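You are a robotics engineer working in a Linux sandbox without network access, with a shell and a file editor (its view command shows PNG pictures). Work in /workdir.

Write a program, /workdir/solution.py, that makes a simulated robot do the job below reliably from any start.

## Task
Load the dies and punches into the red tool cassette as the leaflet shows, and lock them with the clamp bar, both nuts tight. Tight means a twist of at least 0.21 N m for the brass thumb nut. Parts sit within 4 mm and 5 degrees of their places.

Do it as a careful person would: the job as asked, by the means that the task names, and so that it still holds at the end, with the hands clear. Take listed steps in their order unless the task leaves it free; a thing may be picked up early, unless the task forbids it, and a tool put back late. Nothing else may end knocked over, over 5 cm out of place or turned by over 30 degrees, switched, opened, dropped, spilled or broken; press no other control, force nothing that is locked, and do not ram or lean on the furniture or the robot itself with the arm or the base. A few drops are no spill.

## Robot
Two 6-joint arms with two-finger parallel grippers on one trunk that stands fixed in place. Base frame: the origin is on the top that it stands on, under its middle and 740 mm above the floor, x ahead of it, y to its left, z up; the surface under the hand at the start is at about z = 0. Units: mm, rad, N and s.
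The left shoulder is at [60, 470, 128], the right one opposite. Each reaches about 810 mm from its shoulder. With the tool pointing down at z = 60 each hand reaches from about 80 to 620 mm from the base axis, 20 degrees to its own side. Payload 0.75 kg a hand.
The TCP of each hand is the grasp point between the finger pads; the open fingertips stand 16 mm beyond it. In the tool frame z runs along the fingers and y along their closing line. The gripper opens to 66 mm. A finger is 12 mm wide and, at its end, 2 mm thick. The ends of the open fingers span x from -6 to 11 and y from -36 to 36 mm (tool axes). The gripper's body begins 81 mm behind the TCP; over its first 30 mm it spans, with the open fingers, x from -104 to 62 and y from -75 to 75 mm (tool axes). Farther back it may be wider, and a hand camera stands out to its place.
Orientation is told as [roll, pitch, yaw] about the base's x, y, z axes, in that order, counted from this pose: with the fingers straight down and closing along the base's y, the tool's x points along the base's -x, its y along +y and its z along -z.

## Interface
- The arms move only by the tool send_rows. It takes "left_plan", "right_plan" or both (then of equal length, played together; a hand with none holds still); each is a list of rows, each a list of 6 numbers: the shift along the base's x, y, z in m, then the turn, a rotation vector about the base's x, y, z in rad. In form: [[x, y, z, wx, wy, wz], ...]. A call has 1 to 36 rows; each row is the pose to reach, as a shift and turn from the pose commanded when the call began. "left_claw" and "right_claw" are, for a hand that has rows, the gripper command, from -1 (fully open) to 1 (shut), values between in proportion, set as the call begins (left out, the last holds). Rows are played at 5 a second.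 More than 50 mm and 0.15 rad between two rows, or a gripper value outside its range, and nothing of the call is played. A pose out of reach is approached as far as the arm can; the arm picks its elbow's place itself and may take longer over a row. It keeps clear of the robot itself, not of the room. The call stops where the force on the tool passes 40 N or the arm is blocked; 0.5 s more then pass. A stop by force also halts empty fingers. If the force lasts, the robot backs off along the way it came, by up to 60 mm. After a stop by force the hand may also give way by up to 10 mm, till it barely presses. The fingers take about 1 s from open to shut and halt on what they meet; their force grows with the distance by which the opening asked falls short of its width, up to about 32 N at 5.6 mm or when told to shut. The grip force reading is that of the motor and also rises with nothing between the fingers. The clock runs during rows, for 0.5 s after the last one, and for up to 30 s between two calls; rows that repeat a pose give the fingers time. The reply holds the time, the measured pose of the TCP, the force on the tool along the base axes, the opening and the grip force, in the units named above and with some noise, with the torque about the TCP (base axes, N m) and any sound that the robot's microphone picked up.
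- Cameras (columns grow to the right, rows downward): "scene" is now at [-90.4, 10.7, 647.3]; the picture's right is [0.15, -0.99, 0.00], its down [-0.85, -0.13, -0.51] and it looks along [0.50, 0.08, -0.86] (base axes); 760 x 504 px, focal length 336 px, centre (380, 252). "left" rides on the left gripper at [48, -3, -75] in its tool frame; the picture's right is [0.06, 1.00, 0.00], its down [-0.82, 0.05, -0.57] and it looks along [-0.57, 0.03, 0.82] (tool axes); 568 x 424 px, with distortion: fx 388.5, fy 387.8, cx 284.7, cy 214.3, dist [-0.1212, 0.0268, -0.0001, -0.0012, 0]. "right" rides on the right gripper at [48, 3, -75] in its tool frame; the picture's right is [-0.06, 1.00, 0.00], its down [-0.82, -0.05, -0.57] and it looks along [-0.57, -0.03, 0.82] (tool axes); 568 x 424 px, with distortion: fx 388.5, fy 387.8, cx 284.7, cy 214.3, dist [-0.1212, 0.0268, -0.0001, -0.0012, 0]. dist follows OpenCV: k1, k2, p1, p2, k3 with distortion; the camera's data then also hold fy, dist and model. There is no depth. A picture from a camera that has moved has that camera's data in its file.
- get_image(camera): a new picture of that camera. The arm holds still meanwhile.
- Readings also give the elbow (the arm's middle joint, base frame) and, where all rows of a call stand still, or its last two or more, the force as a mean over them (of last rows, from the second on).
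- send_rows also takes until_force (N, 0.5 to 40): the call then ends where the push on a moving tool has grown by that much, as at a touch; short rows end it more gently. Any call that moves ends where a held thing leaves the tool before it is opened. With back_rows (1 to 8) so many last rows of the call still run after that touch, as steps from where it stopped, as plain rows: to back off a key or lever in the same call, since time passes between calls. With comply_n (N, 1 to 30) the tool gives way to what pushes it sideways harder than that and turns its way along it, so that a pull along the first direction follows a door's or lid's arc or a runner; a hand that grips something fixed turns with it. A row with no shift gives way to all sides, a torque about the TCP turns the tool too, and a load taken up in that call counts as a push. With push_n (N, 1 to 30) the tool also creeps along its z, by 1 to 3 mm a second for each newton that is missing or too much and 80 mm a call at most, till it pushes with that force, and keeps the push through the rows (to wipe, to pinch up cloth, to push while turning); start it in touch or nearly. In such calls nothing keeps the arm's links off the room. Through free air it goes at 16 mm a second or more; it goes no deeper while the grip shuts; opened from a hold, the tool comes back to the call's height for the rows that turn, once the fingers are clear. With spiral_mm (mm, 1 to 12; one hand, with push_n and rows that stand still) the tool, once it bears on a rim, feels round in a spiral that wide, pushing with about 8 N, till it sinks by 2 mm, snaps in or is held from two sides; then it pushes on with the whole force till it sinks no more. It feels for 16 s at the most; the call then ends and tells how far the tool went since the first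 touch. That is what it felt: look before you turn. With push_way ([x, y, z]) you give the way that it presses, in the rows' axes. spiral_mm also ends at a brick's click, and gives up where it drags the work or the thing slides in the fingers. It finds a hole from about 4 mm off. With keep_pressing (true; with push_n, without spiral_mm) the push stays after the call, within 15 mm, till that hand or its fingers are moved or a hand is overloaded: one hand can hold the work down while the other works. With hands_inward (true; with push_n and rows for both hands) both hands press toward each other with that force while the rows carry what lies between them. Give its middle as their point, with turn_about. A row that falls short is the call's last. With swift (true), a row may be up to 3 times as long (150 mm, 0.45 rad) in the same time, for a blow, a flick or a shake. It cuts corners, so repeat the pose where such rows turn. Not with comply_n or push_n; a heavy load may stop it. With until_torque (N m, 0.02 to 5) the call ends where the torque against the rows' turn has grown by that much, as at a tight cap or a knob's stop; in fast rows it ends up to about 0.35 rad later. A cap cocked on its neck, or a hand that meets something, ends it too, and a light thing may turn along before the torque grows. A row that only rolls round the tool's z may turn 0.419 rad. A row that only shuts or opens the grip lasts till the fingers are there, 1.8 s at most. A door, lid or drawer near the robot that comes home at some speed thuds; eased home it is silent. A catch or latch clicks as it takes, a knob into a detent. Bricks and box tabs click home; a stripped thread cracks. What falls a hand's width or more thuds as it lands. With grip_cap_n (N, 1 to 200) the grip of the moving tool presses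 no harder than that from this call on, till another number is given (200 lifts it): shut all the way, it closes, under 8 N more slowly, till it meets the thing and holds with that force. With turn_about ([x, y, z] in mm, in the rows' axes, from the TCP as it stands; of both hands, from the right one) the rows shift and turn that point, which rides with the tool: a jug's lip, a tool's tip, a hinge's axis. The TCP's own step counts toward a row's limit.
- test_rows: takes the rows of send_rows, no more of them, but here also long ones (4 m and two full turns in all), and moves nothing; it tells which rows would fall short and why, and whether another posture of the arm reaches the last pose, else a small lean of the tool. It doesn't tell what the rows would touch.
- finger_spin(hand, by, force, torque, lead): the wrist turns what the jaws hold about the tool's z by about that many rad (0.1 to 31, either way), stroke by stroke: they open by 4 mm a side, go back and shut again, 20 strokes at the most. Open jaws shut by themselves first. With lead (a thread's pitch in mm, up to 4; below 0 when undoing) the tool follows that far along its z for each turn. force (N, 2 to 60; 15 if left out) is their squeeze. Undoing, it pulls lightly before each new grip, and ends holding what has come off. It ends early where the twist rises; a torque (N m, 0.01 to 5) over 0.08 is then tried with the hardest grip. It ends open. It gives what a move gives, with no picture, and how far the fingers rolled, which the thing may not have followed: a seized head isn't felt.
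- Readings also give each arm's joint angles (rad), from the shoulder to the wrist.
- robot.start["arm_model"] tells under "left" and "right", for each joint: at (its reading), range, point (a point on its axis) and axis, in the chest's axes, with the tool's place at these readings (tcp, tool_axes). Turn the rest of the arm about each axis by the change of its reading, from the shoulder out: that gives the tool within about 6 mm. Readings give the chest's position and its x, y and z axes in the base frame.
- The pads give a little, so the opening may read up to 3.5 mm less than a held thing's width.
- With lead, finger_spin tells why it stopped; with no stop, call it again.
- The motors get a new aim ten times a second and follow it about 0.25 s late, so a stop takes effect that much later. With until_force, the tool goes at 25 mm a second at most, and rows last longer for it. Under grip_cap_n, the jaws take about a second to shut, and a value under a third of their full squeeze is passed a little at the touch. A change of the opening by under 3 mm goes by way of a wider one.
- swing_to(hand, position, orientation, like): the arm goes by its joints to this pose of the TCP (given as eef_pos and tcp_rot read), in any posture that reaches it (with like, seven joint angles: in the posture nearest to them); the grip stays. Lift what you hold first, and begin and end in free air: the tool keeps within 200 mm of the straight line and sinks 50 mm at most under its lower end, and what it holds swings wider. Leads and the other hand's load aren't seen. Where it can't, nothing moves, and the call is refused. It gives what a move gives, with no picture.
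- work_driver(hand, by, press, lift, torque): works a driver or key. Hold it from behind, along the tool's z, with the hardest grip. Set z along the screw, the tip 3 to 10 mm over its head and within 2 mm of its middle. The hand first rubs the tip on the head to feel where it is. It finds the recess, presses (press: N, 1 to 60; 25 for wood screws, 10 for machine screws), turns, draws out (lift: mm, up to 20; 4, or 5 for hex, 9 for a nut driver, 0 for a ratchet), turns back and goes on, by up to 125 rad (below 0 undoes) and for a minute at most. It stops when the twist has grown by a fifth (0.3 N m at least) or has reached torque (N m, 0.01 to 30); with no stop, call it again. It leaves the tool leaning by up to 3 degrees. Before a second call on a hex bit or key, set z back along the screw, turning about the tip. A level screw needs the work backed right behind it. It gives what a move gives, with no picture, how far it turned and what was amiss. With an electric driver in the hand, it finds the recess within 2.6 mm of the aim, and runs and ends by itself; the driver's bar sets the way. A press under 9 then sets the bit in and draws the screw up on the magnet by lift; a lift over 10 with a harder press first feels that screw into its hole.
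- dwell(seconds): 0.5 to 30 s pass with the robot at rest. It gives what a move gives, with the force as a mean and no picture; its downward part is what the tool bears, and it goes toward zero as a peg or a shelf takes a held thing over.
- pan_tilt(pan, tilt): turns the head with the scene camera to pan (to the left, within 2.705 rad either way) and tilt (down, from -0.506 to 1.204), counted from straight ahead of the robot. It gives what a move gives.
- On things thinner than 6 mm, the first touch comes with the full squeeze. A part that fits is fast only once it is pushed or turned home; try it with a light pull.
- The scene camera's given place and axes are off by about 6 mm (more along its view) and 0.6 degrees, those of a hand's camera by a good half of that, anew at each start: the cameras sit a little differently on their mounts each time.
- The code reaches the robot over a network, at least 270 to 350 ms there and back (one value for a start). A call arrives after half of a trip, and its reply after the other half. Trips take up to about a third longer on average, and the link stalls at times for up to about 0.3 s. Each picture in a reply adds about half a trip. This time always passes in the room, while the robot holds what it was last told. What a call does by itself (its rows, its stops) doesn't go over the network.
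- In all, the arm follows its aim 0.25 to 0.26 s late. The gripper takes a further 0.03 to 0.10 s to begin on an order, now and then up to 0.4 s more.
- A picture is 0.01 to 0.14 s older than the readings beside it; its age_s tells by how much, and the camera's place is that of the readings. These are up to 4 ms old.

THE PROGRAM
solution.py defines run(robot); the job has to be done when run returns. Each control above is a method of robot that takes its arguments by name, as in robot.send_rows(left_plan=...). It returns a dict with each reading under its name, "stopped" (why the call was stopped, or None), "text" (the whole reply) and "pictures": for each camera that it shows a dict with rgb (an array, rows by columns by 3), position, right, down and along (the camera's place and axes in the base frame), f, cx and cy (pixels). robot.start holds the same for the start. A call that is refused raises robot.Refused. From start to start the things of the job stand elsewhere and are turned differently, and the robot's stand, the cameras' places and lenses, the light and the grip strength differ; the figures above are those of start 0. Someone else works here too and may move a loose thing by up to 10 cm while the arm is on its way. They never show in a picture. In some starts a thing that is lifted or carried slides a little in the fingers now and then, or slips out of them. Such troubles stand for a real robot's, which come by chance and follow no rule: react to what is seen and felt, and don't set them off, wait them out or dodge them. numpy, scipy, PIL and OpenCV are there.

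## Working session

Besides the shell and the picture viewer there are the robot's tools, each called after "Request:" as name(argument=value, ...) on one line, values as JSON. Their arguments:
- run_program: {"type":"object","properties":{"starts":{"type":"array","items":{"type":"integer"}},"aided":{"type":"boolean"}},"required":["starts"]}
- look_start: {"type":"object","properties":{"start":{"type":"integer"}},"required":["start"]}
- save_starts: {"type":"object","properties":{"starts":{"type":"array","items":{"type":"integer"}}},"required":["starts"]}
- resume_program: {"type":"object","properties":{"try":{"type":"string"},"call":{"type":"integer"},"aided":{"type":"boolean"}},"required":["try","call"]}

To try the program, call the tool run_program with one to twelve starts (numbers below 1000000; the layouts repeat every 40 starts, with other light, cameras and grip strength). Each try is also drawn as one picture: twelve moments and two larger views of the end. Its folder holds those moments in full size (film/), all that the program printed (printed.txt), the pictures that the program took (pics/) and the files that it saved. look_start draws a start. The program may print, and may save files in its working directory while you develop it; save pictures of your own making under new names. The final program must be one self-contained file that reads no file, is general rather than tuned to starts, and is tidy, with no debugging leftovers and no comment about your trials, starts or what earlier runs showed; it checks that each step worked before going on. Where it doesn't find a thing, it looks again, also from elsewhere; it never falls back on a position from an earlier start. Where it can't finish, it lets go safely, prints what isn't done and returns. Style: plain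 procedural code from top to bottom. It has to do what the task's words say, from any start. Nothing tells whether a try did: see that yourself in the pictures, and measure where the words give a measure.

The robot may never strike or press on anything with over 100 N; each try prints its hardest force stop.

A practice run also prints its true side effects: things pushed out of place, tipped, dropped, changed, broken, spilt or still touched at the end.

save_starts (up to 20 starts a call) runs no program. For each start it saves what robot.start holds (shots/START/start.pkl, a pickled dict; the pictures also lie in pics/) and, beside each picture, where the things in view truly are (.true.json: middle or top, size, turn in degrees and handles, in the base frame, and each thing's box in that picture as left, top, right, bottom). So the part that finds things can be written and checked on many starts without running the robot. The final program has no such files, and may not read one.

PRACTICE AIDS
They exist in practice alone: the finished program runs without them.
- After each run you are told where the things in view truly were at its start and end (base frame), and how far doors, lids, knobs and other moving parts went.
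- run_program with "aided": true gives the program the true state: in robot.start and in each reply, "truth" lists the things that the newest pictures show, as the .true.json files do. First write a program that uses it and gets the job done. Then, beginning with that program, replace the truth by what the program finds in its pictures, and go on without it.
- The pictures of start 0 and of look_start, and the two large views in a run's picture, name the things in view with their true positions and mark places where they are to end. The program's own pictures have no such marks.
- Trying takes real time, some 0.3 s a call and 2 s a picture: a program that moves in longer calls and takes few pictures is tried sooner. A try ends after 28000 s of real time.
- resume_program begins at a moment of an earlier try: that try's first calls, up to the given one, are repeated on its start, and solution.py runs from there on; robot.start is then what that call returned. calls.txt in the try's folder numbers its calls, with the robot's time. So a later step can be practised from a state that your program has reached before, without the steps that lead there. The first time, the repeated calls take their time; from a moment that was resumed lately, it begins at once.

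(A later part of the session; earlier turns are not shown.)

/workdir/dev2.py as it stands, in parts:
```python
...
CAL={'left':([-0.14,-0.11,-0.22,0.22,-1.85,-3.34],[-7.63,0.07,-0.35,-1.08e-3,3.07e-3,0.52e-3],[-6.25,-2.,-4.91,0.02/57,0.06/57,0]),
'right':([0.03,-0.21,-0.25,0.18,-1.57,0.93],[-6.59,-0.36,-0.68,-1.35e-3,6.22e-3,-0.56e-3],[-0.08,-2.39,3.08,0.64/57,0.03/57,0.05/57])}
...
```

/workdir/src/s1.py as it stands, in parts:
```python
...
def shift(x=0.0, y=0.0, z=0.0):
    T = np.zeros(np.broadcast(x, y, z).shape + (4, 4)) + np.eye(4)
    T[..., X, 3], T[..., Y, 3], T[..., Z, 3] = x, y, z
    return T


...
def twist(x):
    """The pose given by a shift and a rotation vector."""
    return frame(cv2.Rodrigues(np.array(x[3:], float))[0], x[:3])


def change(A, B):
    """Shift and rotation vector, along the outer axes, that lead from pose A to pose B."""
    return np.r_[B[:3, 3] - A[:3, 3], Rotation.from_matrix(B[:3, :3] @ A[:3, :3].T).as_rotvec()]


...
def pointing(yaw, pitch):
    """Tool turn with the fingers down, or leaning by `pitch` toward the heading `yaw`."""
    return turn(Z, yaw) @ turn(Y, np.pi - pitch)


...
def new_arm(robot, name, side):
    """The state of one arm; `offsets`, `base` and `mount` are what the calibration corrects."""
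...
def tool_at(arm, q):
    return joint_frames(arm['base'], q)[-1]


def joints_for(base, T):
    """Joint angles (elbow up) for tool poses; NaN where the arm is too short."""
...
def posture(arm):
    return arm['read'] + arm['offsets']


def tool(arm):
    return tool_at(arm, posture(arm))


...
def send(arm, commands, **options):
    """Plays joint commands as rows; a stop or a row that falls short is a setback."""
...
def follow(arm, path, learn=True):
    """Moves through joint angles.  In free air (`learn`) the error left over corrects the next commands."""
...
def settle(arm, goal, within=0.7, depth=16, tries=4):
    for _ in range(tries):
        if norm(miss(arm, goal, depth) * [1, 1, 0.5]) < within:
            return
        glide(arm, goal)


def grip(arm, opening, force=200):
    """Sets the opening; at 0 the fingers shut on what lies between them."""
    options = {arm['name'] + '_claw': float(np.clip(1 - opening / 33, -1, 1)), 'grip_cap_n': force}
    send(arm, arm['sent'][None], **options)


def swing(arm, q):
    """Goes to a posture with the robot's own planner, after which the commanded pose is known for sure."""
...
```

Request:
resume_program(try="013_start0", call=84, aided=true)

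```text
start 0: the program ran to its end; ended at 208 s after 26 calls; force stops 0; side effects: none; picture: runs/018_start0/film.png
truly, at the start (base frame, mm): green-banded die middle [211.0, 476.0, 17.0], turned 12.0 degrees; red-banded die middle [323.0, 212.0, 10.0], turned -63.0 degrees; blue-banded die middle [345.0, 485.0, 17.0], turned -14.0 degrees; yellow-banded die middle [145.0, 205.0, 30.0], turned 171.0 degrees; ear punch middle [469.0, -227.0, 40.0], turned -63.0 degrees; orange-banded punch middle [452.0, -343.0, 40.0], turned -121.0 degrees; blue-banded punch middle [127.0, -145.0, 40.0], turned 12.0 degrees; ear punch middle [423.0, -149.0, 40.0], turned -160.0 degrees; clamp bar middle [409.0, 67.0, 47.0], turned -80.0 degrees; brass thumb nut middle [452.0, 264.0, 9.0], turned 44.0 degrees; brass thumb nut middle [333.0, -139.0, 9.0], turned -40.0 degrees; leaflet middle [598.0, 96.0, 133.0], turned -93.0 degrees; ring binder middle [620.0, 560.0, 159.0], turned -88.0 degrees
truly, at the end (base frame, mm): green-banded die middle [211.0, 476.0, 17.0], turned 12.0 degrees; red-banded die middle [323.0, 212.0, 10.0], turned -63.0 degrees; yellow-banded die middle [145.0, 205.0, 30.0], turned 171.0 degrees; ear punch middle [469.0, -227.0, 40.0], turned -63.0 degrees; orange-banded punch middle [452.0, -343.0, 40.0], turned -121.0 degrees; blue-banded punch middle [127.0, -145.0, 40.0], turned 12.0 degrees; ear punch middle [423.0, -149.0, 40.0], turned -160.0 degrees; clamp bar middle [290.0, 30.0, 79.0], turned -90.0 degrees; brass thumb nut middle [452.0, 264.0, 9.0], turned 44.0 degrees; brass thumb nut middle [290.0, -88.0, 49.0], turned -138.0 degrees; leaflet middle [598.0, 96.0, 133.0], turned -93.0 degrees
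.1 [290.  -87.9  65.5] [(50.0, 161.0)] q6 -2.616 lag 3 tq 0.04 39.9 0.0 x [ 1.  18.9 -1.6 -2.6  9.5  5.3] []
fix 182.4 [291.  -88.8  64. ] [(50.0, 161.0)] q6 -2.619 lag 6 tq -0.03 39.9 0.2 x [ 2.1 17.9 -3.4 -0.1 12.4  8.3] []
shut 184.5 [290.3 -88.2  63.9] [(50.0, 162.0)] q6 -2.619 lag 5 tq -0.02 29.0 9.5 x [ 2.1 17.9 -3.4 -0.1 12.4  8.3] []
turn 186.0 [290.2 -87.8  63.7] [(50.0, 106.0)] q6 -1.623 lag 10 tq 0.01 29.0 9.7 x [ 2.1 17.9 -3.4 -0.1 12.4  8.3] []
turn 187.5 [290.5 -87.6  63.6] [(50.0, 49.0)] q6 -0.616 lag 2 tq 0.04 29.0 9.8 x [ 2.1 17.9 -3.4 -0.1 12.4  8.3] []
turn 189.0 [290.4 -87.5  63.4] [(50.0, -8.0)] q6 0.368 lag 18 tq 0.08 28.7 10.2 x [ 2.1 17.9 -3.4 -0.1 12.4  8.3] []
turn 190.6 [290.7 -87.6  63.3] [(50.0, -65.0)] q6 1.355 lag 31 tq 0.11 28.8 10.4 x [ 2.1 17.9 -3.4 -0.1 12.4  8.3] []
turn 192.1 [290.5 -87.2  58.8] [(49.0, -122.0)] q6 2.346 lag 40 tq 0.06 28.8 10.2 x [ 2.1 17.9 -3.4 -0.1 12.4  8.3] []
cap16 193.7 [290.5 -87.2  58.7] [(49.0, -123.0)] q6 2.363 lag 23 tq 0.01 28.6 15.2 x [ 2.1 17.9 -3.4 -0.1 12.4  8.3] []
  more 194.7 [290.5 -87.2  58.8] [(49.0, -124.0)] q6 2.383 lag 33 tq 0.03 28.6 15.3 x [ 2.1 17.9 -3.4 -0.1 12.4  8.3] []
  more 195.8 [290.5 -87.2  58.7] [(49.0, -126.0)] q6 2.416 lag 30 tq 0.01 28.6 15.8 x [ 2.1 17.9 -3.4 -0.1 12.4  8.3] []
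  more 196.9 [290.5 -87.2  58.7] [(49.0, -128.0)] q6 2.446 lag 30 tq 0.04 28.6 15.4 x [ 2.1 17.9 -3.4 -0.1 12.4  8.3] []
cap20 198.0 [290.5 -87.2  58.7] [(49.0, -128.0)] q6 2.446 lag 30 tq 0.09 28.4 19.0 x [ 2.1 17.9 -3.4 -0.1 12.4  8.3] []
  more 199.1 [290.5 -87.2  58.6] [(49.0, -129.0)] q6 2.475 lag 31 tq 0.02 28.4 19.0 x [ 2.1 17.9 -3.4 -0.1 12.4  8.3] []
  more 200.2 [290.5 -87.2  58.7] [(49.0, -131.0)] q6 2.504 lag 32 tq 0.0 28.4 19.0 x [ 2.1 17.9 -3.4 -0.1 12.4  8.3] []
  more 201.3 [290.6 -87.2  58.6] [(49.0, -133.0)] q6 2.538 lag 29 tq 0.04 28.4 19.1 x [ 2.1 17.9 -3.4 -0.1 12.4  8.3] []
cap200 202.9 [290.5 -87.2  58.6] [(49.0, -133.0)] q6 2.543 lag 24 tq 0.08 28.5 31.6 x [ 2.1 17.9 -3.4 -0.1 12.4  8.3] []
  more 204.0 [290.6 -87.2  58.5] [(49.0, -135.0)] q6 2.570 lag 27 tq 0.04 28.5 30.7 x [ 2.1 17.9 -3.4 -0.1 12.4  8.3] []
  more 205.1 [290.6 -87.2  58.5] [(49.0, -136.0)] q6 2.597 lag 29 tq 0.02 28.5 31.4 x [ 2.1 17.9 -3.4 -0.1 12.4  8.3] []
  more 206.2 [290.6 -87.2  58.6] [(49.0, -138.0)] q6 2.622 lag 35 tq 0.13 28.5 31.0 x [ 2.1 17.9 -3.4 -0.1 12.4  8.3] []
open 207.8 [290.6 -87.3  58.6] [(49.0, -138.0)] q6 2.621 lag 35 tq -0.02 40.2 0.1 x [ 2.1 17.9 -3.4 -0.1 12.4  8.3] []
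```

```bash
cd /workdir; cat runs/018_start0/printed.txt | cut -c1-220
```

```text
s 171.5 [287.6 -88.3  64.6] [(50.0, 160.0)] q6 -2.559 lag 0 tq -0.02 28.6 31.6 x [0. 0. 0. 0. 0. 0.] ['stopped in row 2 (right hand): the torque grew by the amount asked; the commande']
open 173.2 [287.6 -88.4  64.6] [(50.0, 161.0)] q6 -2.563 lag 4 tq -0.04 39.9 0.1 x [0. 0. 0. 0. 0. 0.] []
up 175.1 [292.2 -85.1  92.8] [(50.0, 161.0)] q6 -2.586 lag 4 tq -0.07 39.9 0.0 x [ 0.2  6.3  6.8 -0.   7.3  7.1] []
back 176.6 [288.8 -89.1  89.8] [(50.0, 161.0)] q6 -2.619 lag 7 tq -0.05 39.9 0.1 x [-1.  13.3  2.1 -0.9  5.7 10.3] []
down 178.3 [291.2 -89.5  72.1] [(50.0, 161.0)] q6 -2.617 lag 14 tq 0.06 39.9 0.1 x [ 2.5 14.   1.5 -1.   3.5 10.8] []
down 179.8 [289.9 -87.6  65.9] [(50.0, 161.0)] q6 -2.611 lag 8 tq 0.04 39.9 0.1 x [ 0.7 16.4  0.7  0.   5.9  5.3] []
fix 181.1 [290.  -87.9  65.5] [(50.0, 161.0)] q6 -2.616 lag 3 tq 0.04 39.9 0.0 x [ 1.  18.9 -1.6 -2.6  9.5  5.3] []
fix 182.4 [291.  -88.8  64. ] [(50.0, 161.0)] q6 -2.619 lag 6 tq -0.03 39.9 0.2 x [ 2.1 17.9 -3.4 -0.1 12.4  8.3] []
shut 184.5 [290.3 -88.2  63.9] [(50.0, 162.0)] q6 -2.619 lag 5 tq -0.02 29.0 9.5 x [ 2.1 17.9 -3.4 -0.1 12.4  8.3] []
turn 186.0 [290.2 -87.8  63.7] [(50.0, 106.0)] q6 -1.623 lag 10 tq 0.01 29.0 9.7 x [ 2.1 17.9 -3.4 -0.1 12.4  8.3] []
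turn 187.5 [290.5 -87.6  63.6] [(50.0, 49.0)] q6 -0.616 lag 2 tq 0.04 29.0 9.8 x [ 2.1 17.9 -3.4 -0.1 12.4  8.3] []
turn 189.0 [290.4 -87.5  63.4] [(50.0, -8.0)] q6 0.368 lag 18 tq 0.08 28.7 10.2 x [ 2.1 17.9 -3.4 -0.1 12.4  8.3] []
turn 190.6 [290.7 -87.6  63.3] [(50.0, -65.0)] q6 1.355 lag 31 tq 0.11 28.8 10.4 x [ 2.1 17.9 -3.4 -0.1 12.4  8.3] []
turn 192.1 [290.5 -87.2  58.8] [(49.0, -122.0)] q6 2.346 lag 40 tq 0.06 28.8 10.2 x [ 2.1 17.9 -3.4 -0.1 12.4  8.3] []
cap16 193.7 [290.5 -87.2  58.7] [(49.0, -123.0)] q6 2.363 lag 23 tq 0.01 28.6 15.2 x [ 2.1 17.9 -3.4 -0.1 12.4  8.3] []
  more 194.7 [290.5 -87.2  58.8] [(49.0, -124.0)] q6 2.383 lag 33 tq 0.03 28.6 15.3 x [ 2.1 17.9 -3.4 -0.1 12.4  8.3] []
  more 195.8 [290.5 -87.2  58.7] [(49.0, -126.0)] q6 2.416 lag 30 tq 0.01 28.6 15.8 x [ 2.1 17.9 -3.4 -0.1 12.4  8.3] []
  more 196.9 [290.5 -87.2  58.7] [(49.0, -128.0)] q6 2.446 lag 30 tq 0.04 28.6 15.4 x [ 2.1 17.9 -3.4 -0.1 12.4  8.3] []
cap20 198.0 [290.5 -87.2  58.7] [(49.0, -128.0)] q6 2.446 lag 30 tq 0.09 28.4 19.0 x [ 2.1 17.9 -3.4 -0.1 12.4  8.3] []
  more 199.1 [290.5 -87.2  58.6] [(49.0, -129.0)] q6 2.475 lag 31 tq 0.02 28.4 19.0 x [ 2.1 17.9 -3.4 -0.1 12.4  8.3] []
  more 200.2 [290.5 -87.2  58.7] [(49.0, -131.0)] q6 2.504 lag 32 tq 0.0 28.4 19.0 x [ 2.1 17.9 -3.4 -0.1 12.4  8.3] []
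  more 201.3 [290.6 -87.2  58.6] [(49.0, -133.0)] q6 2.538 lag 29 tq 0.04 28.4 19.1 x [ 2.1 17.9 -3.4 -0.1 12.4  8.3] []
cap200 202.9 [290.5 -87.2  58.6] [(49.0, -133.0)] q6 2.543 lag 24 tq 0.08 28.5 31.6 x [ 2.1 17.9 -3.4 -0.1 12.4  8.3] []
  more 204.0 [290.6 -87.2  58.5] [(49.0, -135.0)] q6 2.570 lag 27 tq 0.04 28.5 30.7 x [ 2.1 17.9 -3.4 -0.1 12.4  8.3] []
  more 205.1 [290.6 -87.2  58.5] [(49.0, -136.0)] q6 2.597 lag 29 tq 0.02 28.5 31.4 x [ 2.1 17.9 -3.4 -0.1 12.4  8.3] []
  more 206.2 [290.6 -87.2  58.6] [(49.0, -138.0)] q6 2.622 lag 35 tq 0.13 28.5 31.0 x [ 2.1 17.9 -3.4 -0.1 12.4  8.3] []
open 207.8 [290.6 -87.3  58.6] [(49.0, -138.0)] q6 2.621 lag 35 tq -0.02 40.2 0.1 x [ 2.1 17.9 -3.4 -0.1 12.4  8.3] []
```

```bash
cd /workdir; cat > solution.py <<'EOF'
import sys,time,pickle
sys.path.insert(0,'/workdir/src'); sys.path.insert(0,'/workdir')
from s1 import *
np.set_printoptions(precision=1,suppress=True,linewidth=200)
def run(robot):
    a=new_arm(robot,'right',-1)
    q=joints_for(a['base'],shift(290,-300,200)@pointing(0,0)); swing(a,q)
    def show(tag):
        print(tag,'%.2f'%a['read'][5],1000*(a['sent']-a['read']),change(tool_at(a,a['read']),tool_at(a,a['sent']))*[1,1,1,1e3,1e3,1e3])
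    def spin(to,step):
        s=a['sent'].copy(); e=s.copy(); e[5]=to; n=int(abs(to-s[5])/step)+1
        send(a,np.linspace(s,e,n+1)[1:]); show(step)
    show('s')
    for step in (0.1,0.34):
        for to in (-.7,-1.8,-2.8,-1.8,-.7,.7,1.8,2.8,1.8,0.7): spin(to,step)
    for to in (-2.8,2.8,-2.8,2.8): spin(to,0.34)
    for i in range(4): spin(2.8-0.02*(i+1),0.1)
    for i in range(3): send(a,a['sent']+np.outer([1,2,1,0],[0,0.01,0,0,0,0])); show('wig')
EOF
```

```text
(no output)
```

Request:
run_program(starts=[0,41])

```text
start 0: the program ran to its end; ended at 77 s after 32 calls; force stops 0; side effects: none; picture: runs/019_start0/film.png
truly, at the start (base frame, mm): green-banded die middle [211.0, 476.0, 17.0], turned 12.0 degrees; red-banded die middle [323.0, 212.0, 10.0], turned -63.0 degrees; blue-banded die middle [345.0, 485.0, 17.0], turned -14.0 degrees; yellow-banded die middle [145.0, 205.0, 30.0], turned 171.0 degrees; ear punch middle [469.0, -227.0, 40.0], turned -63.0 degrees; orange-banded punch middle [452.0, -343.0, 40.0], turned -121.0 degrees; blue-banded punch middle [127.0, -145.0, 40.0], turned 12.0 degrees; ear punch middle [423.0, -149.0, 40.0], turned -160.0 degrees; clamp bar middle [409.0, 67.0, 47.0], turned -80.0 degrees; brass thumb nut middle [452.0, 264.0, 9.0], turned 44.0 degrees; brass thumb nut middle [333.0, -139.0, 9.0], turned -40.0 degrees; leaflet middle [598.0, 96.0, 133.0], turned -93.0 degrees; ring binder middle [620.0, 560.0, 159.0], turned -88.0 degrees
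truly, at the end (base frame, mm): green-banded die middle [211.0, 476.0, 17.0], turned 12.0 degrees; red-banded die middle [323.0, 212.0, 10.0], turned -63.0 degrees; blue-banded die middle [345.0, 485.0, 17.0], turned -14.0 degrees; yellow-banded die middle [145.0, 205.0, 30.0], turned 171.0 degrees; ear punch middle [469.0, -227.0, 40.0], turned -63.0 degrees; orange-banded punch middle [452.0, -343.0, 40.0], turned -121.0 degrees; blue-banded punch middle [127.0, -145.0, 40.0], turned 12.0 degrees; ear punch middle [423.0, -149.0, 40.0], turned -160.0 degrees; clamp bar middle [409.0, 67.0, 47.0], turned -80.0 degrees; brass thumb nut middle [452.0, 264.0, 9.0], turned 44.0 degrees; brass thumb nut middle [333.0, -139.0, 9.0], turned -40.0 degrees; leaflet middle [598.0, 96.0, 133.0], turned -93.0 degrees; ring binder middle [620.0, 560.0, 159.0], turned -88.0 degrees
2.2   3.4]
0.1 -2.79 [ -2.4 -20.9  -5.9   0.9  -0.2  -5.7] [  0.3  -0.4   7.7  16.8 -21.    3.2]
0.1 -1.81 [  0.8 -19.1  -6.9   2.8   2.   10.9] [ -0.5   0.6   7.5  16.4 -17.8 -10.5]
0.1 -0.71 [  1.  -18.1  -6.9  -2.6   0.3   9.6] [  0.4   0.    7.2  12.4 -21.4  -8.3]
0.1 0.70 [ -2.3 -18.   -6.3   2.3  -1.1   3. ] [  0.5   0.1   7.   16.9 -19.1  -5.7]
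0.1 1.79 [  0.6 -17.5  -5.8   1.6  -1.7   9.8] [  0.1   0.7   6.7  16.  -19.2  -9.4]
0.1 2.79 [  0.4 -17.4  -4.8   1.4  -1.8  10.7] [ -0.    0.5   6.4  15.3 -18.6 -10.4]
0.1 1.81 [ -0.9 -16.9  -4.7  -0.6  -2.   -8.4] [  0.5  -0.1   6.2  13.6 -19.2   7.6]
0.1 0.71 [ -1.  -15.9  -5.2   1.7  -1.4 -10.6] [  0.3   0.3   6.1  14.9 -17.1   9.4]
0.34 -0.69 [  3.9 -15.8  -5.    0.1  -1.2  -7.8] [ -0.4   1.1   6.   13.2 -17.6  11.6]
0.34 -1.79 [  2.4 -16.4  -3.7   2.1  -2.9  -8.3] [ -0.4   1.1   5.8  15.5 -17.3  10.5]
0.34 -2.79 [ -0.6 -15.9  -3.6   1.2  -3.3 -11. ] [  0.3   0.3   5.6  14.6 -17.6  10.2]
0.34 -1.81 [  0.3 -14.3  -4.5  -2.4  -1.4   6.2] [  0.5  -0.1   5.4  10.  -17.6  -5.6]
0.34 -0.71 [  1.2 -15.3  -2.8  -0.1  -3.1  13.6] [  0.    0.4   5.2  12.4 -17.3 -12.4]
0.34 0.69 [  2.3 -14.1  -4.   -0.8  -1.9  15. ] [ -0.    0.6   5.2  11.1 -16.7 -12.6]
0.34 1.79 [  1.7 -14.5  -4.   -1.7  -2.7   8.3] [  0.3   0.4   5.3  11.1 -18.1  -6.5]
0.34 2.79 [  3.  -14.2  -4.3  -2.8  -2.9  12.8] [  0.3   0.6   5.3  10.3 -18.9  -9.4]
0.34 1.81 [  2.4 -14.3  -4.4  -0.1  -2.8 -11.1] [  0.1   0.9   5.4  12.8 -17.4  13.6]
0.34 0.71 [ -0.9 -14.3  -4.8   1.5  -0.7 -10.5] [  0.2   0.2   5.5  13.  -14.9   9.4]
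0.34 -2.79 [ -2.8 -13.4  -5.6   2.6  -0.  -12.4] [  0.5   0.    5.5  13.5 -13.7   9.2]
0.34 2.78 [  3.4 -13.1  -4.9  -1.8  -2.9  16.1] [  0.3   1.    5.2  10.8 -18.  -12.4]
0.34 -2.78 [ -3.7 -13.1  -4.6   4.4  -2.1 -16.5] [  0.6   0.2   5.1  15.4 -13.2  12.2]
0.34 2.79 [  0.5 -12.   -5.3  -0.6  -1.1  14. ] [  0.5   0.4   5.   10.3 -15.2 -13.4]
0.1 2.79 [ -0.2 -11.7  -6.   -0.7  -0.7  -6.6] [  0.7   0.3   5.1  10.4 -15.1   6.6]
0.1 2.77 [ -1.2 -12.2  -5.4   0.1  -1.6  -6.7] [  0.8   0.2   5.1  11.6 -15.4   5.6]
0.1 2.74 [ -1.5 -12.2  -5.4   0.5  -1.6  -4.1] [  0.8   0.2   5.1  11.9 -15.2   2.6]
0.1 2.73 [ -1.7 -11.8  -5.5   0.5  -1.1  -5.3] [  0.8   0.1   5.   11.4 -14.5   3.6]
wig 2.72 [ -0.3 -16.4  -5.8   0.3  -0.6  -1.9] [  0.3   0.2   6.4  13.9 -18.2   1.6]
wig 2.72 [ -1.4 -19.6  -5.4   1.1   0.3  -3.1] [  0.   -0.2   7.2  15.6 -19.1   1.6]
wig 2.72 [  0.9 -19.4  -5.5  -1.5   1.3  -0.6] [ -0.2  -0.2   7.2  12.9 -19.9   1.6]

start 41: the program ran to its end; ended at 75 s after 32 calls; force stops 0; side effects: none; picture: runs/019_start41/film.png
truly, at the start (base frame, mm): green-banded die middle [393.0, 112.0, 30.0], turned -109.0 degrees; red-banded die middle [301.0, 349.0, 30.0], turned -32.0 degrees; blue-banded die middle [194.0, 354.0, 30.0], turned 65.0 degrees; yellow-banded die middle [413.0, 210.0, 30.0], turned 37.0 degrees; ear punch middle [94.0, -296.0, 40.0], turned 4.0 degrees; orange-banded punch middle [310.0, -503.0, 40.0], turned 116.0 degrees; blue-banded punch middle [437.0, -328.0, 40.0], turned 150.0 degrees; ear punch middle [165.0, -335.0, 40.0], turned -76.0 degrees; clamp bar middle [402.0, -123.0, 47.0], turned -88.0 degrees; brass thumb nut middle [168.0, -45.0, 9.0], turned 134.0 degrees; brass thumb nut middle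 [123.0, -177.0, 9.0], turned -170.0 degrees; leaflet middle [617.0, 63.0, 133.0], turned -104.0 degrees
truly, at the end (base frame, mm): green-banded die middle [393.0, 112.0, 30.0], turned -109.0 degrees; red-banded die middle [301.0, 349.0, 30.0], turned -32.0 degrees; blue-banded die middle [194.0, 354.0, 30.0], turned 65.0 degrees; yellow-banded die middle [413.0, 210.0, 30.0], turned 37.0 degrees; ear punch middle [94.0, -296.0, 40.0], turned 4.0 degrees; orange-banded punch middle [310.0, -503.0, 40.0], turned 116.0 degrees; blue-banded punch middle [437.0, -328.0, 40.0], turned 150.0 degrees; ear punch middle [165.0, -335.0, 40.0], turned -76.0 degrees; clamp bar middle [402.0, -123.0, 47.0], turned -88.0 degrees; brass thumb nut middle [168.0, -45.0, 9.0], turned 134.0 degrees; brass thumb nut middle [123.0, -177.0, 9.0], turned -170.0 degrees; leaflet middle [617.0, 63.0, 133.0], turned -104.0 degrees
7.9   8.5]
0.1 -2.79 [ -2.6 -20.6  -2.7   1.3   0.5  -8. ] [ -0.4  -0.9   6.7  14.7 -17.5   5.2]
0.1 -1.81 [ -0.1 -19.   -4.2   0.    1.7   6.4] [ -0.5  -0.4   6.7  12.8 -17.4  -6.5]
0.1 -0.71 [ -1.1 -16.8  -6.7   1.3   3.6   8.2] [ -0.2  -0.2   6.8  12.8 -15.3  -9.4]
0.1 0.69 [ -1.  -15.9  -6.9   1.8   3.1   5.3] [ -0.1   0.    6.6  13.1 -14.8  -6.6]
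0.1 1.80 [ -0.1 -15.4  -7.1   0.6   2.8   2.2] [  0.    0.1   6.5  12.1 -15.4  -2.4]
0.1 2.79 [  0.3 -15.7  -6.4   0.    1.9  11.7] [  0.    0.1   6.4  11.9 -16.4 -11.4]
0.1 1.81 [ -0.8 -14.8  -7.   -1.    0.4  -5.2] [  0.7   0.    6.3  12.  -17.7   4.6]
0.1 0.71 [ -1.1 -13.8  -7.3   1.6   1.3  -5.7] [  0.4   0.3   6.1  13.  -14.9   4.4]
0.34 -0.69 [ -0.  -13.1  -7.6  -0.4   2.3 -11.6] [  0.4   0.2   6.   10.7 -15.   11.6]
0.34 -1.80 [  2.1 -12.9  -6.9  -0.6   0.1  -4.3] [  0.3   0.8   5.7  11.2 -16.2   6.5]
0.34 -2.79 [  2.  -13.1  -5.9  -0.9  -0.9  -8.2] [  0.3   0.7   5.5  11.2 -16.5  10.3]
0.34 -1.81 [ -2.  -13.3  -5.4   1.3   0.5   8.3] [  0.4  -0.1   5.4  11.8 -13.9 -10.5]
0.34 -0.71 [ -0.5 -12.6  -5.7  -1.3   1.4  10.1] [  0.4  -0.2   5.3   9.  -14.4 -10.4]
0.34 0.69 [ -1.7 -12.   -6.6   1.6   1.8   8.7] [  0.4   0.1   5.4  11.3 -12.7 -10.6]
0.34 1.79 [  0.2 -12.   -6.3  -0.7   1.1  11.8] [  0.4   0.2   5.3   9.6 -14.4 -11.5]
0.34 2.79 [ -3.3 -13.   -5.3   3.7  -0.5   5.7] [  0.5   0.1   5.3  14.1 -13.   -9.5]
0.34 1.80 [  0.1 -13.1  -5.3  -0.3  -0.1  -4.4] [  0.3   0.2   5.3  10.8 -15.    4.5]
0.34 0.71 [  1.8 -12.2  -6.5  -0.8   0.9  -9.5] [  0.2   0.6   5.4  10.  -14.7  11.4]
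0.34 -2.79 [  1.7 -12.2  -5.8  -1.8  -1.6  -8.3] [  0.6   0.6   5.2  10.2 -16.8  10.3]
0.34 2.79 [ -1.1 -12.7  -4.6   2.2  -0.   12.1] [  0.1   0.2   5.   12.  -12.7 -13.5]
0.34 -2.79 [  2.1 -11.5  -5.4  -0.9   0.2 -12.1] [  0.1   0.6   4.9   9.3 -13.9  14.3]
0.34 2.79 [ -0.9 -12.1  -4.3  -0.3  -3.   14.6] [  0.8   0.2   4.7  11.1 -15.8 -15.4]
0.1 2.79 [ -0.5 -10.2  -6.    3.1  -0.7  -7.4] [  0.4   0.9   4.7  12.6 -11.8   6.5]
0.1 2.77 [  0.3 -10.6  -5.3  -0.3  -2.4  -9.3] [  0.8   0.6   4.6  10.7 -14.9   9.6]
0.1 2.74 [  1.6 -10.8  -4.8  -2.   -2.6   2.3] [  0.7   0.6   4.5   9.2 -15.9  -0.4]
0.1 2.72 [  1.1 -10.9  -4.3  -1.7  -3.   -1.2] [  0.7   0.5   4.4   9.5 -15.7   2.6]
wig 2.72 [  1.2 -16.7  -2.8  -0.9  -0.6  -1.3] [ -0.4  -0.1   5.6  11.3 -16.7   2.6]
wig 2.72 [  0.8 -18.5  -4.4  -0.6  -0.3  -1.7] [ -0.2   0.    6.6  13.4 -19.    2.6]
wig 2.72 [  0.6 -18.1  -5.5  -0.5   2.5  -1.9] [ -0.4  -0.2   6.8  12.1 -17.2   2.6]
```

```bash
cd /workdir; cat runs/019_start0/printed.txt runs/019_start41/printed.txt | cut -c1-220
```

```text
s 0.64 [ -4.5 -29.1   3.8   0.8  -5.3  -8.3] [ -0.8  -2.    7.2  19.  -24.    3.8]
0.1 -0.69 [ -0.8 -24.1  -4.8  -0.4   1.2  -7.5] [ -0.4  -0.7   8.3  16.2 -22.4   6.7]
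0.1 -1.80 [ -0.4 -21.8  -5.7  -1.    0.5  -3.7] [ -0.   -0.4   7.9  15.2 -22.2   3.4]
0.1 -2.79 [ -2.4 -20.9  -5.9   0.9  -0.2  -5.7] [  0.3  -0.4   7.7  16.8 -21.    3.2]
0.1 -1.81 [  0.8 -19.1  -6.9   2.8   2.   10.9] [ -0.5   0.6   7.5  16.4 -17.8 -10.5]
0.1 -0.71 [  1.  -18.1  -6.9  -2.6   0.3   9.6] [  0.4   0.    7.2  12.4 -21.4  -8.3]
0.1 0.70 [ -2.3 -18.   -6.3   2.3  -1.1   3. ] [  0.5   0.1   7.   16.9 -19.1  -5.7]
0.1 1.79 [  0.6 -17.5  -5.8   1.6  -1.7   9.8] [  0.1   0.7   6.7  16.  -19.2  -9.4]
0.1 2.79 [  0.4 -17.4  -4.8   1.4  -1.8  10.7] [ -0.    0.5   6.4  15.3 -18.6 -10.4]
0.1 1.81 [ -0.9 -16.9  -4.7  -0.6  -2.   -8.4] [  0.5  -0.1   6.2  13.6 -19.2   7.6]
0.1 0.71 [ -1.  -15.9  -5.2   1.7  -1.4 -10.6] [  0.3   0.3   6.1  14.9 -17.1   9.4]
0.34 -0.69 [  3.9 -15.8  -5.    0.1  -1.2  -7.8] [ -0.4   1.1   6.   13.2 -17.6  11.6]
0.34 -1.79 [  2.4 -16.4  -3.7   2.1  -2.9  -8.3] [ -0.4   1.1   5.8  15.5 -17.3  10.5]
0.34 -2.79 [ -0.6 -15.9  -3.6   1.2  -3.3 -11. ] [  0.3   0.3   5.6  14.6 -17.6  10.2]
0.34 -1.81 [  0.3 -14.3  -4.5  -2.4  -1.4   6.2] [  0.5  -0.1   5.4  10.  -17.6  -5.6]
0.34 -0.71 [  1.2 -15.3  -2.8  -0.1  -3.1  13.6] [  0.    0.4   5.2  12.4 -17.3 -12.4]
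0.34 0.69 [  2.3 -14.1  -4.   -0.8  -1.9  15. ] [ -0.    0.6   5.2  11.1 -16.7 -12.6]
0.34 1.79 [  1.7 -14.5  -4.   -1.7  -2.7   8.3] [  0.3   0.4   5.3  11.1 -18.1  -6.5]
0.34 2.79 [  3.  -14.2  -4.3  -2.8  -2.9  12.8] [  0.3   0.6   5.3  10.3 -18.9  -9.4]
0.34 1.81 [  2.4 -14.3  -4.4  -0.1  -2.8 -11.1] [  0.1   0.9   5.4  12.8 -17.4  13.6]
0.34 0.71 [ -0.9 -14.3  -4.8   1.5  -0.7 -10.5] [  0.2   0.2   5.5  13.  -14.9   9.4]
0.34 -2.79 [ -2.8 -13.4  -5.6   2.6  -0.  -12.4] [  0.5   0.    5.5  13.5 -13.7   9.2]
0.34 2.78 [  3.4 -13.1  -4.9  -1.8  -2.9  16.1] [  0.3   1.    5.2  10.8 -18.  -12.4]
0.34 -2.78 [ -3.7 -13.1  -4.6   4.4  -2.1 -16.5] [  0.6   0.2   5.1  15.4 -13.2  12.2]
0.34 2.79 [  0.5 -12.   -5.3  -0.6  -1.1  14. ] [  0.5   0.4   5.   10.3 -15.2 -13.4]
0.1 2.79 [ -0.2 -11.7  -6.   -0.7  -0.7  -6.6] [  0.7   0.3   5.1  10.4 -15.1   6.6]
0.1 2.77 [ -1.2 -12.2  -5.4   0.1  -1.6  -6.7] [  0.8   0.2   5.1  11.6 -15.4   5.6]
0.1 2.74 [ -1.5 -12.2  -5.4   0.5  -1.6  -4.1] [  0.8   0.2   5.1  11.9 -15.2   2.6]
0.1 2.73 [ -1.7 -11.8  -5.5   0.5  -1.1  -5.3] [  0.8   0.1   5.   11.4 -14.5   3.6]
wig 2.72 [ -0.3 -16.4  -5.8   0.3  -0.6  -1.9] [  0.3   0.2   6.4  13.9 -18.2   1.6]
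wig 2.72 [ -1.4 -19.6  -5.4   1.1   0.3  -3.1] [  0.   -0.2   7.2  15.6 -19.1   1.6]
wig 2.72 [  0.9 -19.4  -5.5  -1.5   1.3  -0.6] [ -0.2  -0.2   7.2  12.9 -19.9   1.6]
s 0.64 [ -6.5 -25.6   3.8   3.   -4.2  -6.7] [ -0.7  -2.1   6.2  18.  -19.   -0.2]
0.1 -0.69 [ -2.6 -21.6  -2.4   2.9   1.7  -9.6] [ -0.9  -0.9   6.9  15.6 -16.1   6.6]
0.1 -1.79 [ -2.  -20.9  -2.5   2.3  -0.8 -10.7] [ -0.5  -0.5   6.7  16.3 -17.9   8.5]
0.1 -2.79 [ -2.6 -20.6  -2.7   1.3   0.5  -8. ] [ -0.4  -0.9   6.7  14.7 -17.5   5.2]
0.1 -1.81 [ -0.1 -19.   -4.2   0.    1.7   6.4] [ -0.5  -0.4   6.7  12.8 -17.4  -6.5]
0.1 -0.71 [ -1.1 -16.8  -6.7   1.3   3.6   8.2] [ -0.2  -0.2   6.8  12.8 -15.3  -9.4]
0.1 0.69 [ -1.  -15.9  -6.9   1.8   3.1   5.3] [ -0.1   0.    6.6  13.1 -14.8  -6.6]
0.1 1.80 [ -0.1 -15.4  -7.1   0.6   2.8   2.2] [  0.    0.1   6.5  12.1 -15.4  -2.4]
0.1 2.79 [  0.3 -15.7  -6.4   0.    1.9  11.7] [  0.    0.1   6.4  11.9 -16.4 -11.4]
0.1 1.81 [ -0.8 -14.8  -7.   -1.    0.4  -5.2] [  0.7   0.    6.3  12.  -17.7   4.6]
0.1 0.71 [ -1.1 -13.8  -7.3   1.6   1.3  -5.7] [  0.4   0.3   6.1  13.  -14.9   4.4]
0.34 -0.69 [ -0.  -13.1  -7.6  -0.4   2.3 -11.6] [  0.4   0.2   6.   10.7 -15.   11.6]
0.34 -1.80 [  2.1 -12.9  -6.9  -0.6   0.1  -4.3] [  0.3   0.8   5.7  11.2 -16.2   6.5]
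0.34 -2.79 [  2.  -13.1  -5.9  -0.9  -0.9  -8.2] [  0.3   0.7   5.5  11.2 -16.5  10.3]
0.34 -1.81 [ -2.  -13.3  -5.4   1.3   0.5   8.3] [  0.4  -0.1   5.4  11.8 -13.9 -10.5]
0.34 -0.71 [ -0.5 -12.6  -5.7  -1.3   1.4  10.1] [  0.4  -0.2   5.3   9.  -14.4 -10.4]
0.34 0.69 [ -1.7 -12.   -6.6   1.6   1.8   8.7] [  0.4   0.1   5.4  11.3 -12.7 -10.6]
0.34 1.79 [  0.2 -12.   -6.3  -0.7   1.1  11.8] [  0.4   0.2   5.3   9.6 -14.4 -11.5]
0.34 2.79 [ -3.3 -13.   -5.3   3.7  -0.5   5.7] [  0.5   0.1   5.3  14.1 -13.   -9.5]
0.34 1.80 [  0.1 -13.1  -5.3  -0.3  -0.1  -4.4] [  0.3   0.2   5.3  10.8 -15.    4.5]
0.34 0.71 [  1.8 -12.2  -6.5  -0.8   0.9  -9.5] [  0.2   0.6   5.4  10.  -14.7  11.4]
0.34 -2.79 [  1.7 -12.2  -5.8  -1.8  -1.6  -8.3] [  0.6   0.6   5.2  10.2 -16.8  10.3]
0.34 2.79 [ -1.1 -12.7  -4.6   2.2  -0.   12.1] [  0.1   0.2   5.   12.  -12.7 -13.5]
0.34 -2.79 [  2.1 -11.5  -5.4  -0.9   0.2 -12.1] [  0.1   0.6   4.9   9.3 -13.9  14.3]
0.34 2.79 [ -0.9 -12.1  -4.3  -0.3  -3.   14.6] [  0.8   0.2   4.7  11.1 -15.8 -15.4]
0.1 2.79 [ -0.5 -10.2  -6.    3.1  -0.7  -7.4] [  0.4   0.9   4.7  12.6 -11.8   6.5]
0.1 2.77 [  0.3 -10.6  -5.3  -0.3  -2.4  -9.3] [  0.8   0.6   4.6  10.7 -14.9   9.6]
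0.1 2.74 [  1.6 -10.8  -4.8  -2.   -2.6   2.3] [  0.7   0.6   4.5   9.2 -15.9  -0.4]
0.1 2.72 [  1.1 -10.9  -4.3  -1.7  -3.   -1.2] [  0.7   0.5   4.4   9.5 -15.7   2.6]
wig 2.72 [  1.2 -16.7  -2.8  -0.9  -0.6  -1.3] [ -0.4  -0.1   5.6  11.3 -16.7   2.6]
wig 2.72 [  0.8 -18.5  -4.4  -0.6  -0.3  -1.7] [ -0.2   0.    6.6  13.4 -19.    2.6]
wig 2.72 [  0.6 -18.1  -5.5  -0.5   2.5  -1.9] [ -0.4  -0.2   6.8  12.1 -17.2   2.6]
```

```bash
cd /workdir; cat > solution.py <<'EOF'
import sys,time,pickle
sys.path.insert(0,'/workdir/src'); sys.path.insert(0,'/workdir')
from s1 import *
import dev2
np.set_printoptions(precision=1,suppress=True,linewidth=200)
def run(robot):
    a=new_arm(robot,'right',-1); c=dev2.CAL['right']; a['offsets']=np.radians(c[0]); a['base']=twist(np.array(c[1]))@a['base']
    last=[robot.start]; orig=robot.send_rows
    class R:
        def __getattr__(s,n):
            def f(**k): last[0]=getattr(robot,n)(**k); return last[0]
            return f
    a['robot']=R()
    def tw(): return -1000*change(tool_at(a,a['read']),tool_at(a,a['sent']))[5]
    def show(tag):
        o=last[0]; print(tag,o['clock'],tool(a)[:3,3],[(t['centre'][2],t['yaw']) for t in o['truth'] if 'nut' in t['name'] and t['centre'][0]<400],'q6 %.3f lag %.0f'%(a['read'][5],tw()),'tq',o['right_ft_torque'][2],o['right_opening'],o['right_grip_force'],'x',1000*a['extra'],[l[:80] for l in o['text'].split('\n') if not l.startswith(('clock','left','right','chest','head','stops'))])
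    def at(z,spin):
        q=joints_for(a['base'],shift(290.2,-88.2,z)@pointing(0,0)); q[5]=spin; return q
    show('s'); grip(a,40); show('open')
    follow(a,np.array([at(z,a['read'][5]) for z in (72,80,100,130)])); show('up'); swing(a,at(120,-2.6)); show('sync')
    for k in range(5):
        follow(a,np.array([at(88,s) for s in [posture(a)[5],-2.6]])); show('back')
        follow(a,np.array([at(z,-2.6) for z in (82,76,72)])); show('down')
        follow(a,np.array([at(z,-2.6) for z in (68,65)])); show('down')
        settle(a,tool_at(a,at(65,-2.6))); show('fix')
        grip(a,0,12); show('shut')
        a['way'][:]=0; a['way'][5]=1; follow(a,posture(a)[None],False); show('relax')
        for j in range(5):
            s=a['sent'].copy(); send(a,s+np.outer([.33,.67,1,1],[0,0,0,0,0,1.])); show('turn')
            if tw()>20: break
        if tw()>20:
            for cap in (12,16,20,200):
                grip(a,0,cap); show('cap%d'%cap)
                for j in range(3): send(a,a['sent'][None]+[0,0,0,0,0,0.03]); show('  more')
            for j in range(3): send(a,a['sent'][None]+[0,0,0,0,0,0.05]); show('  more')
            break
        grip(a,40); show('open'); a['way'][5]=1
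        follow(a,np.array([at(z,posture(a)[5]) for z in (72,80,88)])); show('up')
    grip(a,40); show('open')
EOF
```

```text
(no output)
```

Request:
resume_program(try="013_start0", call=84, aided=true)

```text
start 0: the program crashed; ended at 231 s after 36 calls; force stops 0; side effects: tl nut1 is still touched; picture: runs/020_start0/film.png
truly, at the start (base frame, mm): green-banded die middle [211.0, 476.0, 17.0], turned 12.0 degrees; red-banded die middle [323.0, 212.0, 10.0], turned -63.0 degrees; blue-banded die middle [345.0, 485.0, 17.0], turned -14.0 degrees; yellow-banded die middle [145.0, 205.0, 30.0], turned 171.0 degrees; ear punch middle [469.0, -227.0, 40.0], turned -63.0 degrees; orange-banded punch middle [452.0, -343.0, 40.0], turned -121.0 degrees; blue-banded punch middle [127.0, -145.0, 40.0], turned 12.0 degrees; ear punch middle [423.0, -149.0, 40.0], turned -160.0 degrees; clamp bar middle [409.0, 67.0, 47.0], turned -80.0 degrees; brass thumb nut middle [452.0, 264.0, 9.0], turned 44.0 degrees; brass thumb nut middle [333.0, -139.0, 9.0], turned -40.0 degrees; leaflet middle [598.0, 96.0, 133.0], turned -93.0 degrees; ring binder middle [620.0, 560.0, 159.0], turned -88.0 degrees
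truly, at the end (base frame, mm): green-banded die middle [211.0, 476.0, 17.0], turned 12.0 degrees; red-banded die middle [323.0, 212.0, 10.0], turned -63.0 degrees; yellow-banded die middle [145.0, 205.0, 30.0], turned 171.0 degrees; ear punch middle [469.0, -227.0, 40.0], turned -63.0 degrees; orange-banded punch middle [452.0, -343.0, 40.0], turned -121.0 degrees; blue-banded punch middle [127.0, -145.0, 40.0], turned 12.0 degrees; ear punch middle [423.0, -149.0, 40.0], turned -160.0 degrees; clamp bar middle [290.0, 30.0, 79.0], turned -90.0 degrees; brass thumb nut middle [452.0, 264.0, 9.0], turned 44.0 degrees; brass thumb nut middle [290.0, -88.0, 49.0], turned 103.0 degrees; leaflet middle [598.0, 96.0, 133.0], turned -93.0 degrees
4 -88.4  72.1] [(49.0, -124.0)] q6 -2.622 lag -4 tq -0.09 39.7 0.0 x [-1.4 -1.4  7.4  0.9 -5.4  1.4] []
down 210.0 [290.4 -88.7  64.9] [(49.0, -124.0)] q6 -2.614 lag 3 tq 0.1 39.7 0.1 x [-1.8  1.2  2.6  4.  -0.2 -0.4] []
fix 210.0 [290.4 -88.7  64.9] [(49.0, -124.0)] q6 -2.614 lag 3 tq 0.1 39.7 0.1 x [-1.8  1.2  2.6  4.  -0.2 -0.4] []
shut 211.9 [289.5 -88.6  64.4] [(49.0, -123.0)] q6 -2.617 lag 1 tq 0.01 29.5 9.5 x [-1.8  1.2  2.6  4.  -0.2 -0.4] []
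relax 213.2 [289.5 -88.6  64.4] [(49.0, -123.0)] q6 -2.618 lag 6 tq 0.08 29.5 10.1 x [-1.8  1.2  2.6  4.  -0.2 -0.4] []
turn 214.9 [289.6 -87.7  64.4] [(49.0, 179.0)] q6 -1.619 lag 5 tq 0.07 29.5 9.4 x [-1.8  1.2  2.6  4.  -0.2 -0.4] []
turn 216.6 [290.2 -87.3  64.3] [(49.0, 123.0)] q6 -0.623 lag 10 tq 0.07 29.5 9.6 x [-1.8  1.2  2.6  4.  -0.2 -0.4] []
turn 218.3 [290.1 -88.3  64.3] [(49.0, 68.0)] q6 0.375 lag 10 tq 0.09 29.5 10.1 x [-1.8  1.2  2.6  4.  -0.2 -0.4] []
turn 220.1 [285.7 -86.   64.2] [(49.0, 48.0)] q6 1.374 lag 15 tq 0.11 28.5 9.1 x [-1.8  1.2  2.6  4.  -0.2 -0.4] []
turn 222.2 [283.5 -74.1  66.7] [(49.0, 48.0)] q6 2.360 lag 37 tq 0.26 20.9 6.3 x [-1.8  1.2  2.6  4.  -0.2 -0.4] []
cap12 223.2 [284.6 -74.1  67. ] [(49.0, 48.0)] q6 2.361 lag 37 tq 0.32 18.1 8.3 x [-1.8  1.2  2.6  4.  -0.2 -0.4] []
  more 224.3 [286.2 -73.7  67.5] [(49.0, 48.0)] q6 2.391 lag 37 tq 0.41 15.7 8.3 x [-1.8  1.2  2.6  4.  -0.2 -0.4] []
  more 225.5 [286.9 -73.4  67.7] [(49.0, 48.0)] q6 2.420 lag 37 tq 0.37 14.2 8.7 x [-1.8  1.2  2.6  4.  -0.2 -0.4] []
  more 226.6 [287.9 -72.7  67.8] [(49.0, 48.0)] q6 2.457 lag 29 tq 0.32 12.4 7.9 x [-1.8  1.2  2.6  4.  -0.2 -0.4] []
cap16 227.7 [288.1 -72.7  67.8] [(49.0, 48.0)] q6 2.458 lag 27 tq 0.33 12.5 12.5 x [-1.8  1.2  2.6  4.  -0.2 -0.4] []
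  more 228.8 [288.5 -72.8  67.9] [(49.0, 48.0)] q6 2.489 lag 26 tq 0.25 11.1 13.7 x [-1.8  1.2  2.6  4.  -0.2 -0.4] []
Traceback (most recent call last):
  File "solution.py", line 34, in run
    for j in range(3): send(a,a['sent'][None]+[0,0,0,0,0,0.03]); show('  more')
                       ~~~~^^^^^^^^^^^^^^^^^^^^^^^^^^^^^^^^^^^^
  File "/workdir/src/s1.py", line 173, in send
    raise Setback(reply['stopped'])
s1.Setback: stopped in row 1 (right hand): the held thing left the tool; the commanded pose is now the measured one
```

```bash
cd /workdir; cat runs/020_start0/printed.txt | cut -c1-220 | head -42
```

```text
s 171.5 [287.6 -88.3  64.6] [(50.0, 160.0)] q6 -2.559 lag -0 tq -0.02 28.6 31.6 x [0. 0. 0. 0. 0. 0.] ['stopped in row 2 (right hand): the torque grew by the amount asked; the commande']
open 173.2 [287.6 -88.4  64.6] [(50.0, 161.0)] q6 -2.563 lag 4 tq -0.04 39.9 0.1 x [0. 0. 0. 0. 0. 0.] []
up 175.3 [292.3 -83.4 133.1] [(50.0, 161.0)] q6 -2.588 lag 0 tq -0.03 39.9 0.0 x [ 0.1 -5.7 19.3 -3.9  0.9  8.3] []
sync 176.4 [289.6 -88.6 119.7] [(50.0, 161.0)] q6 -2.612 lag -4 tq -0.02 39.9 0.1 x [0. 0. 0. 0. 0. 0.] []
back 177.9 [289.  -88.8  89.1] [(50.0, 161.0)] q6 -2.614 lag -9 tq -0.03 39.9 0.1 x [-1.1  5.1 -4.2 -1.1 -0.3 -2.7] []
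down 179.6 [291.7 -88.3  72.6] [(50.0, 161.0)] q6 -2.623 lag 1 tq -0.03 39.9 0.1 x [ 2.5  5.7 -3.1 -2.6  1.4  4.3] []
down 181.1 [288.5 -87.5  64.7] [(50.0, 161.0)] q6 -2.612 lag 1 tq 0.02 39.9 0.0 x [-3.   7.8 -7.7  1.4  6.4  0.1] []
fix 186.2 [289.1 -88.4  64.2] [(50.0, 161.0)] q6 -2.620 lag 4 tq 0.01 39.9 0.0 x [-2.4  3.1 -6.8 -1.4  4.   1. ] []
shut 188.4 [288.9 -88.7  64.4] [(50.0, 162.0)] q6 -2.616 lag 2 tq -0.04 28.8 9.7 x [-2.4  3.1 -6.8 -1.4  4.   1. ] []
relax 189.6 [288.9 -88.6  64.5] [(50.0, 162.0)] q6 -2.614 lag 4 tq 0.03 28.8 9.8 x [-2.4  3.1 -6.8 -1.4  4.   1. ] []
turn 191.3 [288.8 -87.1  64.8] [(50.0, 106.0)] q6 -1.620 lag 10 tq 0.03 28.8 9.3 x [-2.4  3.1 -6.8 -1.4  4.   1. ] []
turn 193.6 [290.1 -87.1  65.4] [(50.0, 48.0)] q6 -0.615 lag 4 tq -0.03 28.8 9.4 x [-2.4  3.1 -6.8 -1.4  4.   1. ] []
turn 195.2 [290.6 -87.7  66.2] [(50.0, -9.0)] q6 0.382 lag 9 tq 0.09 28.8 10.0 x [-2.4  3.1 -6.8 -1.4  4.   1. ] []
turn 197.0 [290.7 -88.2  66. ] [(50.0, -66.0)] q6 1.379 lag 10 tq 0.1 28.8 10.0 x [-2.4  3.1 -6.8 -1.4  4.   1. ] []
turn 198.7 [290.3 -88.4  65.8] [(49.0, -123.0)] q6 2.376 lag 13 tq 0.11 28.8 9.6 x [-2.4  3.1 -6.8 -1.4  4.   1. ] []
open 200.8 [290.4 -88.5  65.8] [(49.0, -124.0)] q6 2.380 lag 8 tq -0.05 39.7 0.1 x [-2.4  3.1 -6.8 -1.4  4.   1. ] []
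up 202.5 [290.5 -88.3  86. ] [(49.0, -124.0)] q6 2.383 lag 2 tq 0.0 39.7 0.0 x [-2.3 -1.5 -6.7  0.1  5.4 -2.1] []
back 206.8 [290.5 -86.6  92. ] [(49.0, -124.0)] q6 -2.614 lag -8 tq 0.0 39.7 0.0 x [-2.2 -1.7  7.6 -3.3 -8.  -4.7] []
down 208.5 [291.4 -88.4  72.1] [(49.0, -124.0)] q6 -2.622 lag -4 tq -0.09 39.7 0.0 x [-1.4 -1.4  7.4  0.9 -5.4  1.4] []
down 210.0 [290.4 -88.7  64.9] [(49.0, -124.0)] q6 -2.614 lag 3 tq 0.1 39.7 0.1 x [-1.8  1.2  2.6  4.  -0.2 -0.4] []
fix 210.0 [290.4 -88.7  64.9] [(49.0, -124.0)] q6 -2.614 lag 3 tq 0.1 39.7 0.1 x [-1.8  1.2  2.6  4.  -0.2 -0.4] []
shut 211.9 [289.5 -88.6  64.4] [(49.0, -123.0)] q6 -2.617 lag 1 tq 0.01 29.5 9.5 x [-1.8  1.2  2.6  4.  -0.2 -0.4] []
relax 213.2 [289.5 -88.6  64.4] [(49.0, -123.0)] q6 -2.618 lag 6 tq 0.08 29.5 10.1 x [-1.8  1.2  2.6  4.  -0.2 -0.4] []
turn 214.9 [289.6 -87.7  64.4] [(49.0, 179.0)] q6 -1.619 lag 5 tq 0.07 29.5 9.4 x [-1.8  1.2  2.6  4.  -0.2 -0.4] []
turn 216.6 [290.2 -87.3  64.3] [(49.0, 123.0)] q6 -0.623 lag 10 tq 0.07 29.5 9.6 x [-1.8  1.2  2.6  4.  -0.2 -0.4] []
turn 218.3 [290.1 -88.3  64.3] [(49.0, 68.0)] q6 0.375 lag 10 tq 0.09 29.5 10.1 x [-1.8  1.2  2.6  4.  -0.2 -0.4] []
turn 220.1 [285.7 -86.   64.2] [(49.0, 48.0)] q6 1.374 lag 15 tq 0.11 28.5 9.1 x [-1.8  1.2  2.6  4.  -0.2 -0.4] []
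turn 222.2 [283.5 -74.1  66.7] [(49.0, 48.0)] q6 2.360 lag 37 tq 0.26 20.9 6.3 x [-1.8  1.2  2.6  4.  -0.2 -0.4] []
cap12 223.2 [284.6 -74.1  67. ] [(49.0, 48.0)] q6 2.361 lag 37 tq 0.32 18.1 8.3 x [-1.8  1.2  2.6  4.  -0.2 -0.4] []
  more 224.3 [286.2 -73.7  67.5] [(49.0, 48.0)] q6 2.391 lag 37 tq 0.41 15.7 8.3 x [-1.8  1.2  2.6  4.  -0.2 -0.4] []
  more 225.5 [286.9 -73.4  67.7] [(49.0, 48.0)] q6 2.420 lag 37 tq 0.37 14.2 8.7 x [-1.8  1.2  2.6  4.  -0.2 -0.4] []
  more 226.6 [287.9 -72.7  67.8] [(49.0, 48.0)] q6 2.457 lag 29 tq 0.32 12.4 7.9 x [-1.8  1.2  2.6  4.  -0.2 -0.4] []
cap16 227.7 [288.1 -72.7  67.8] [(49.0, 48.0)] q6 2.458 lag 27 tq 0.33 12.5 12.5 x [-1.8  1.2  2.6  4.  -0.2 -0.4] []
  more 228.8 [288.5 -72.8  67.9] [(49.0, 48.0)] q6 2.489 lag 26 tq 0.25 11.1 13.7 x [-1.8  1.2  2.6  4.  -0.2 -0.4] []
Traceback (most recent call last):
  File "solution.py", line 34, in run
    for j in range(3): send(a,a['sent'][None]+[0,0,0,0,0,0.03]); show('  more')
                       ~~~~^^^^^^^^^^^^^^^^^^^^^^^^^^^^^^^^^^^^
```

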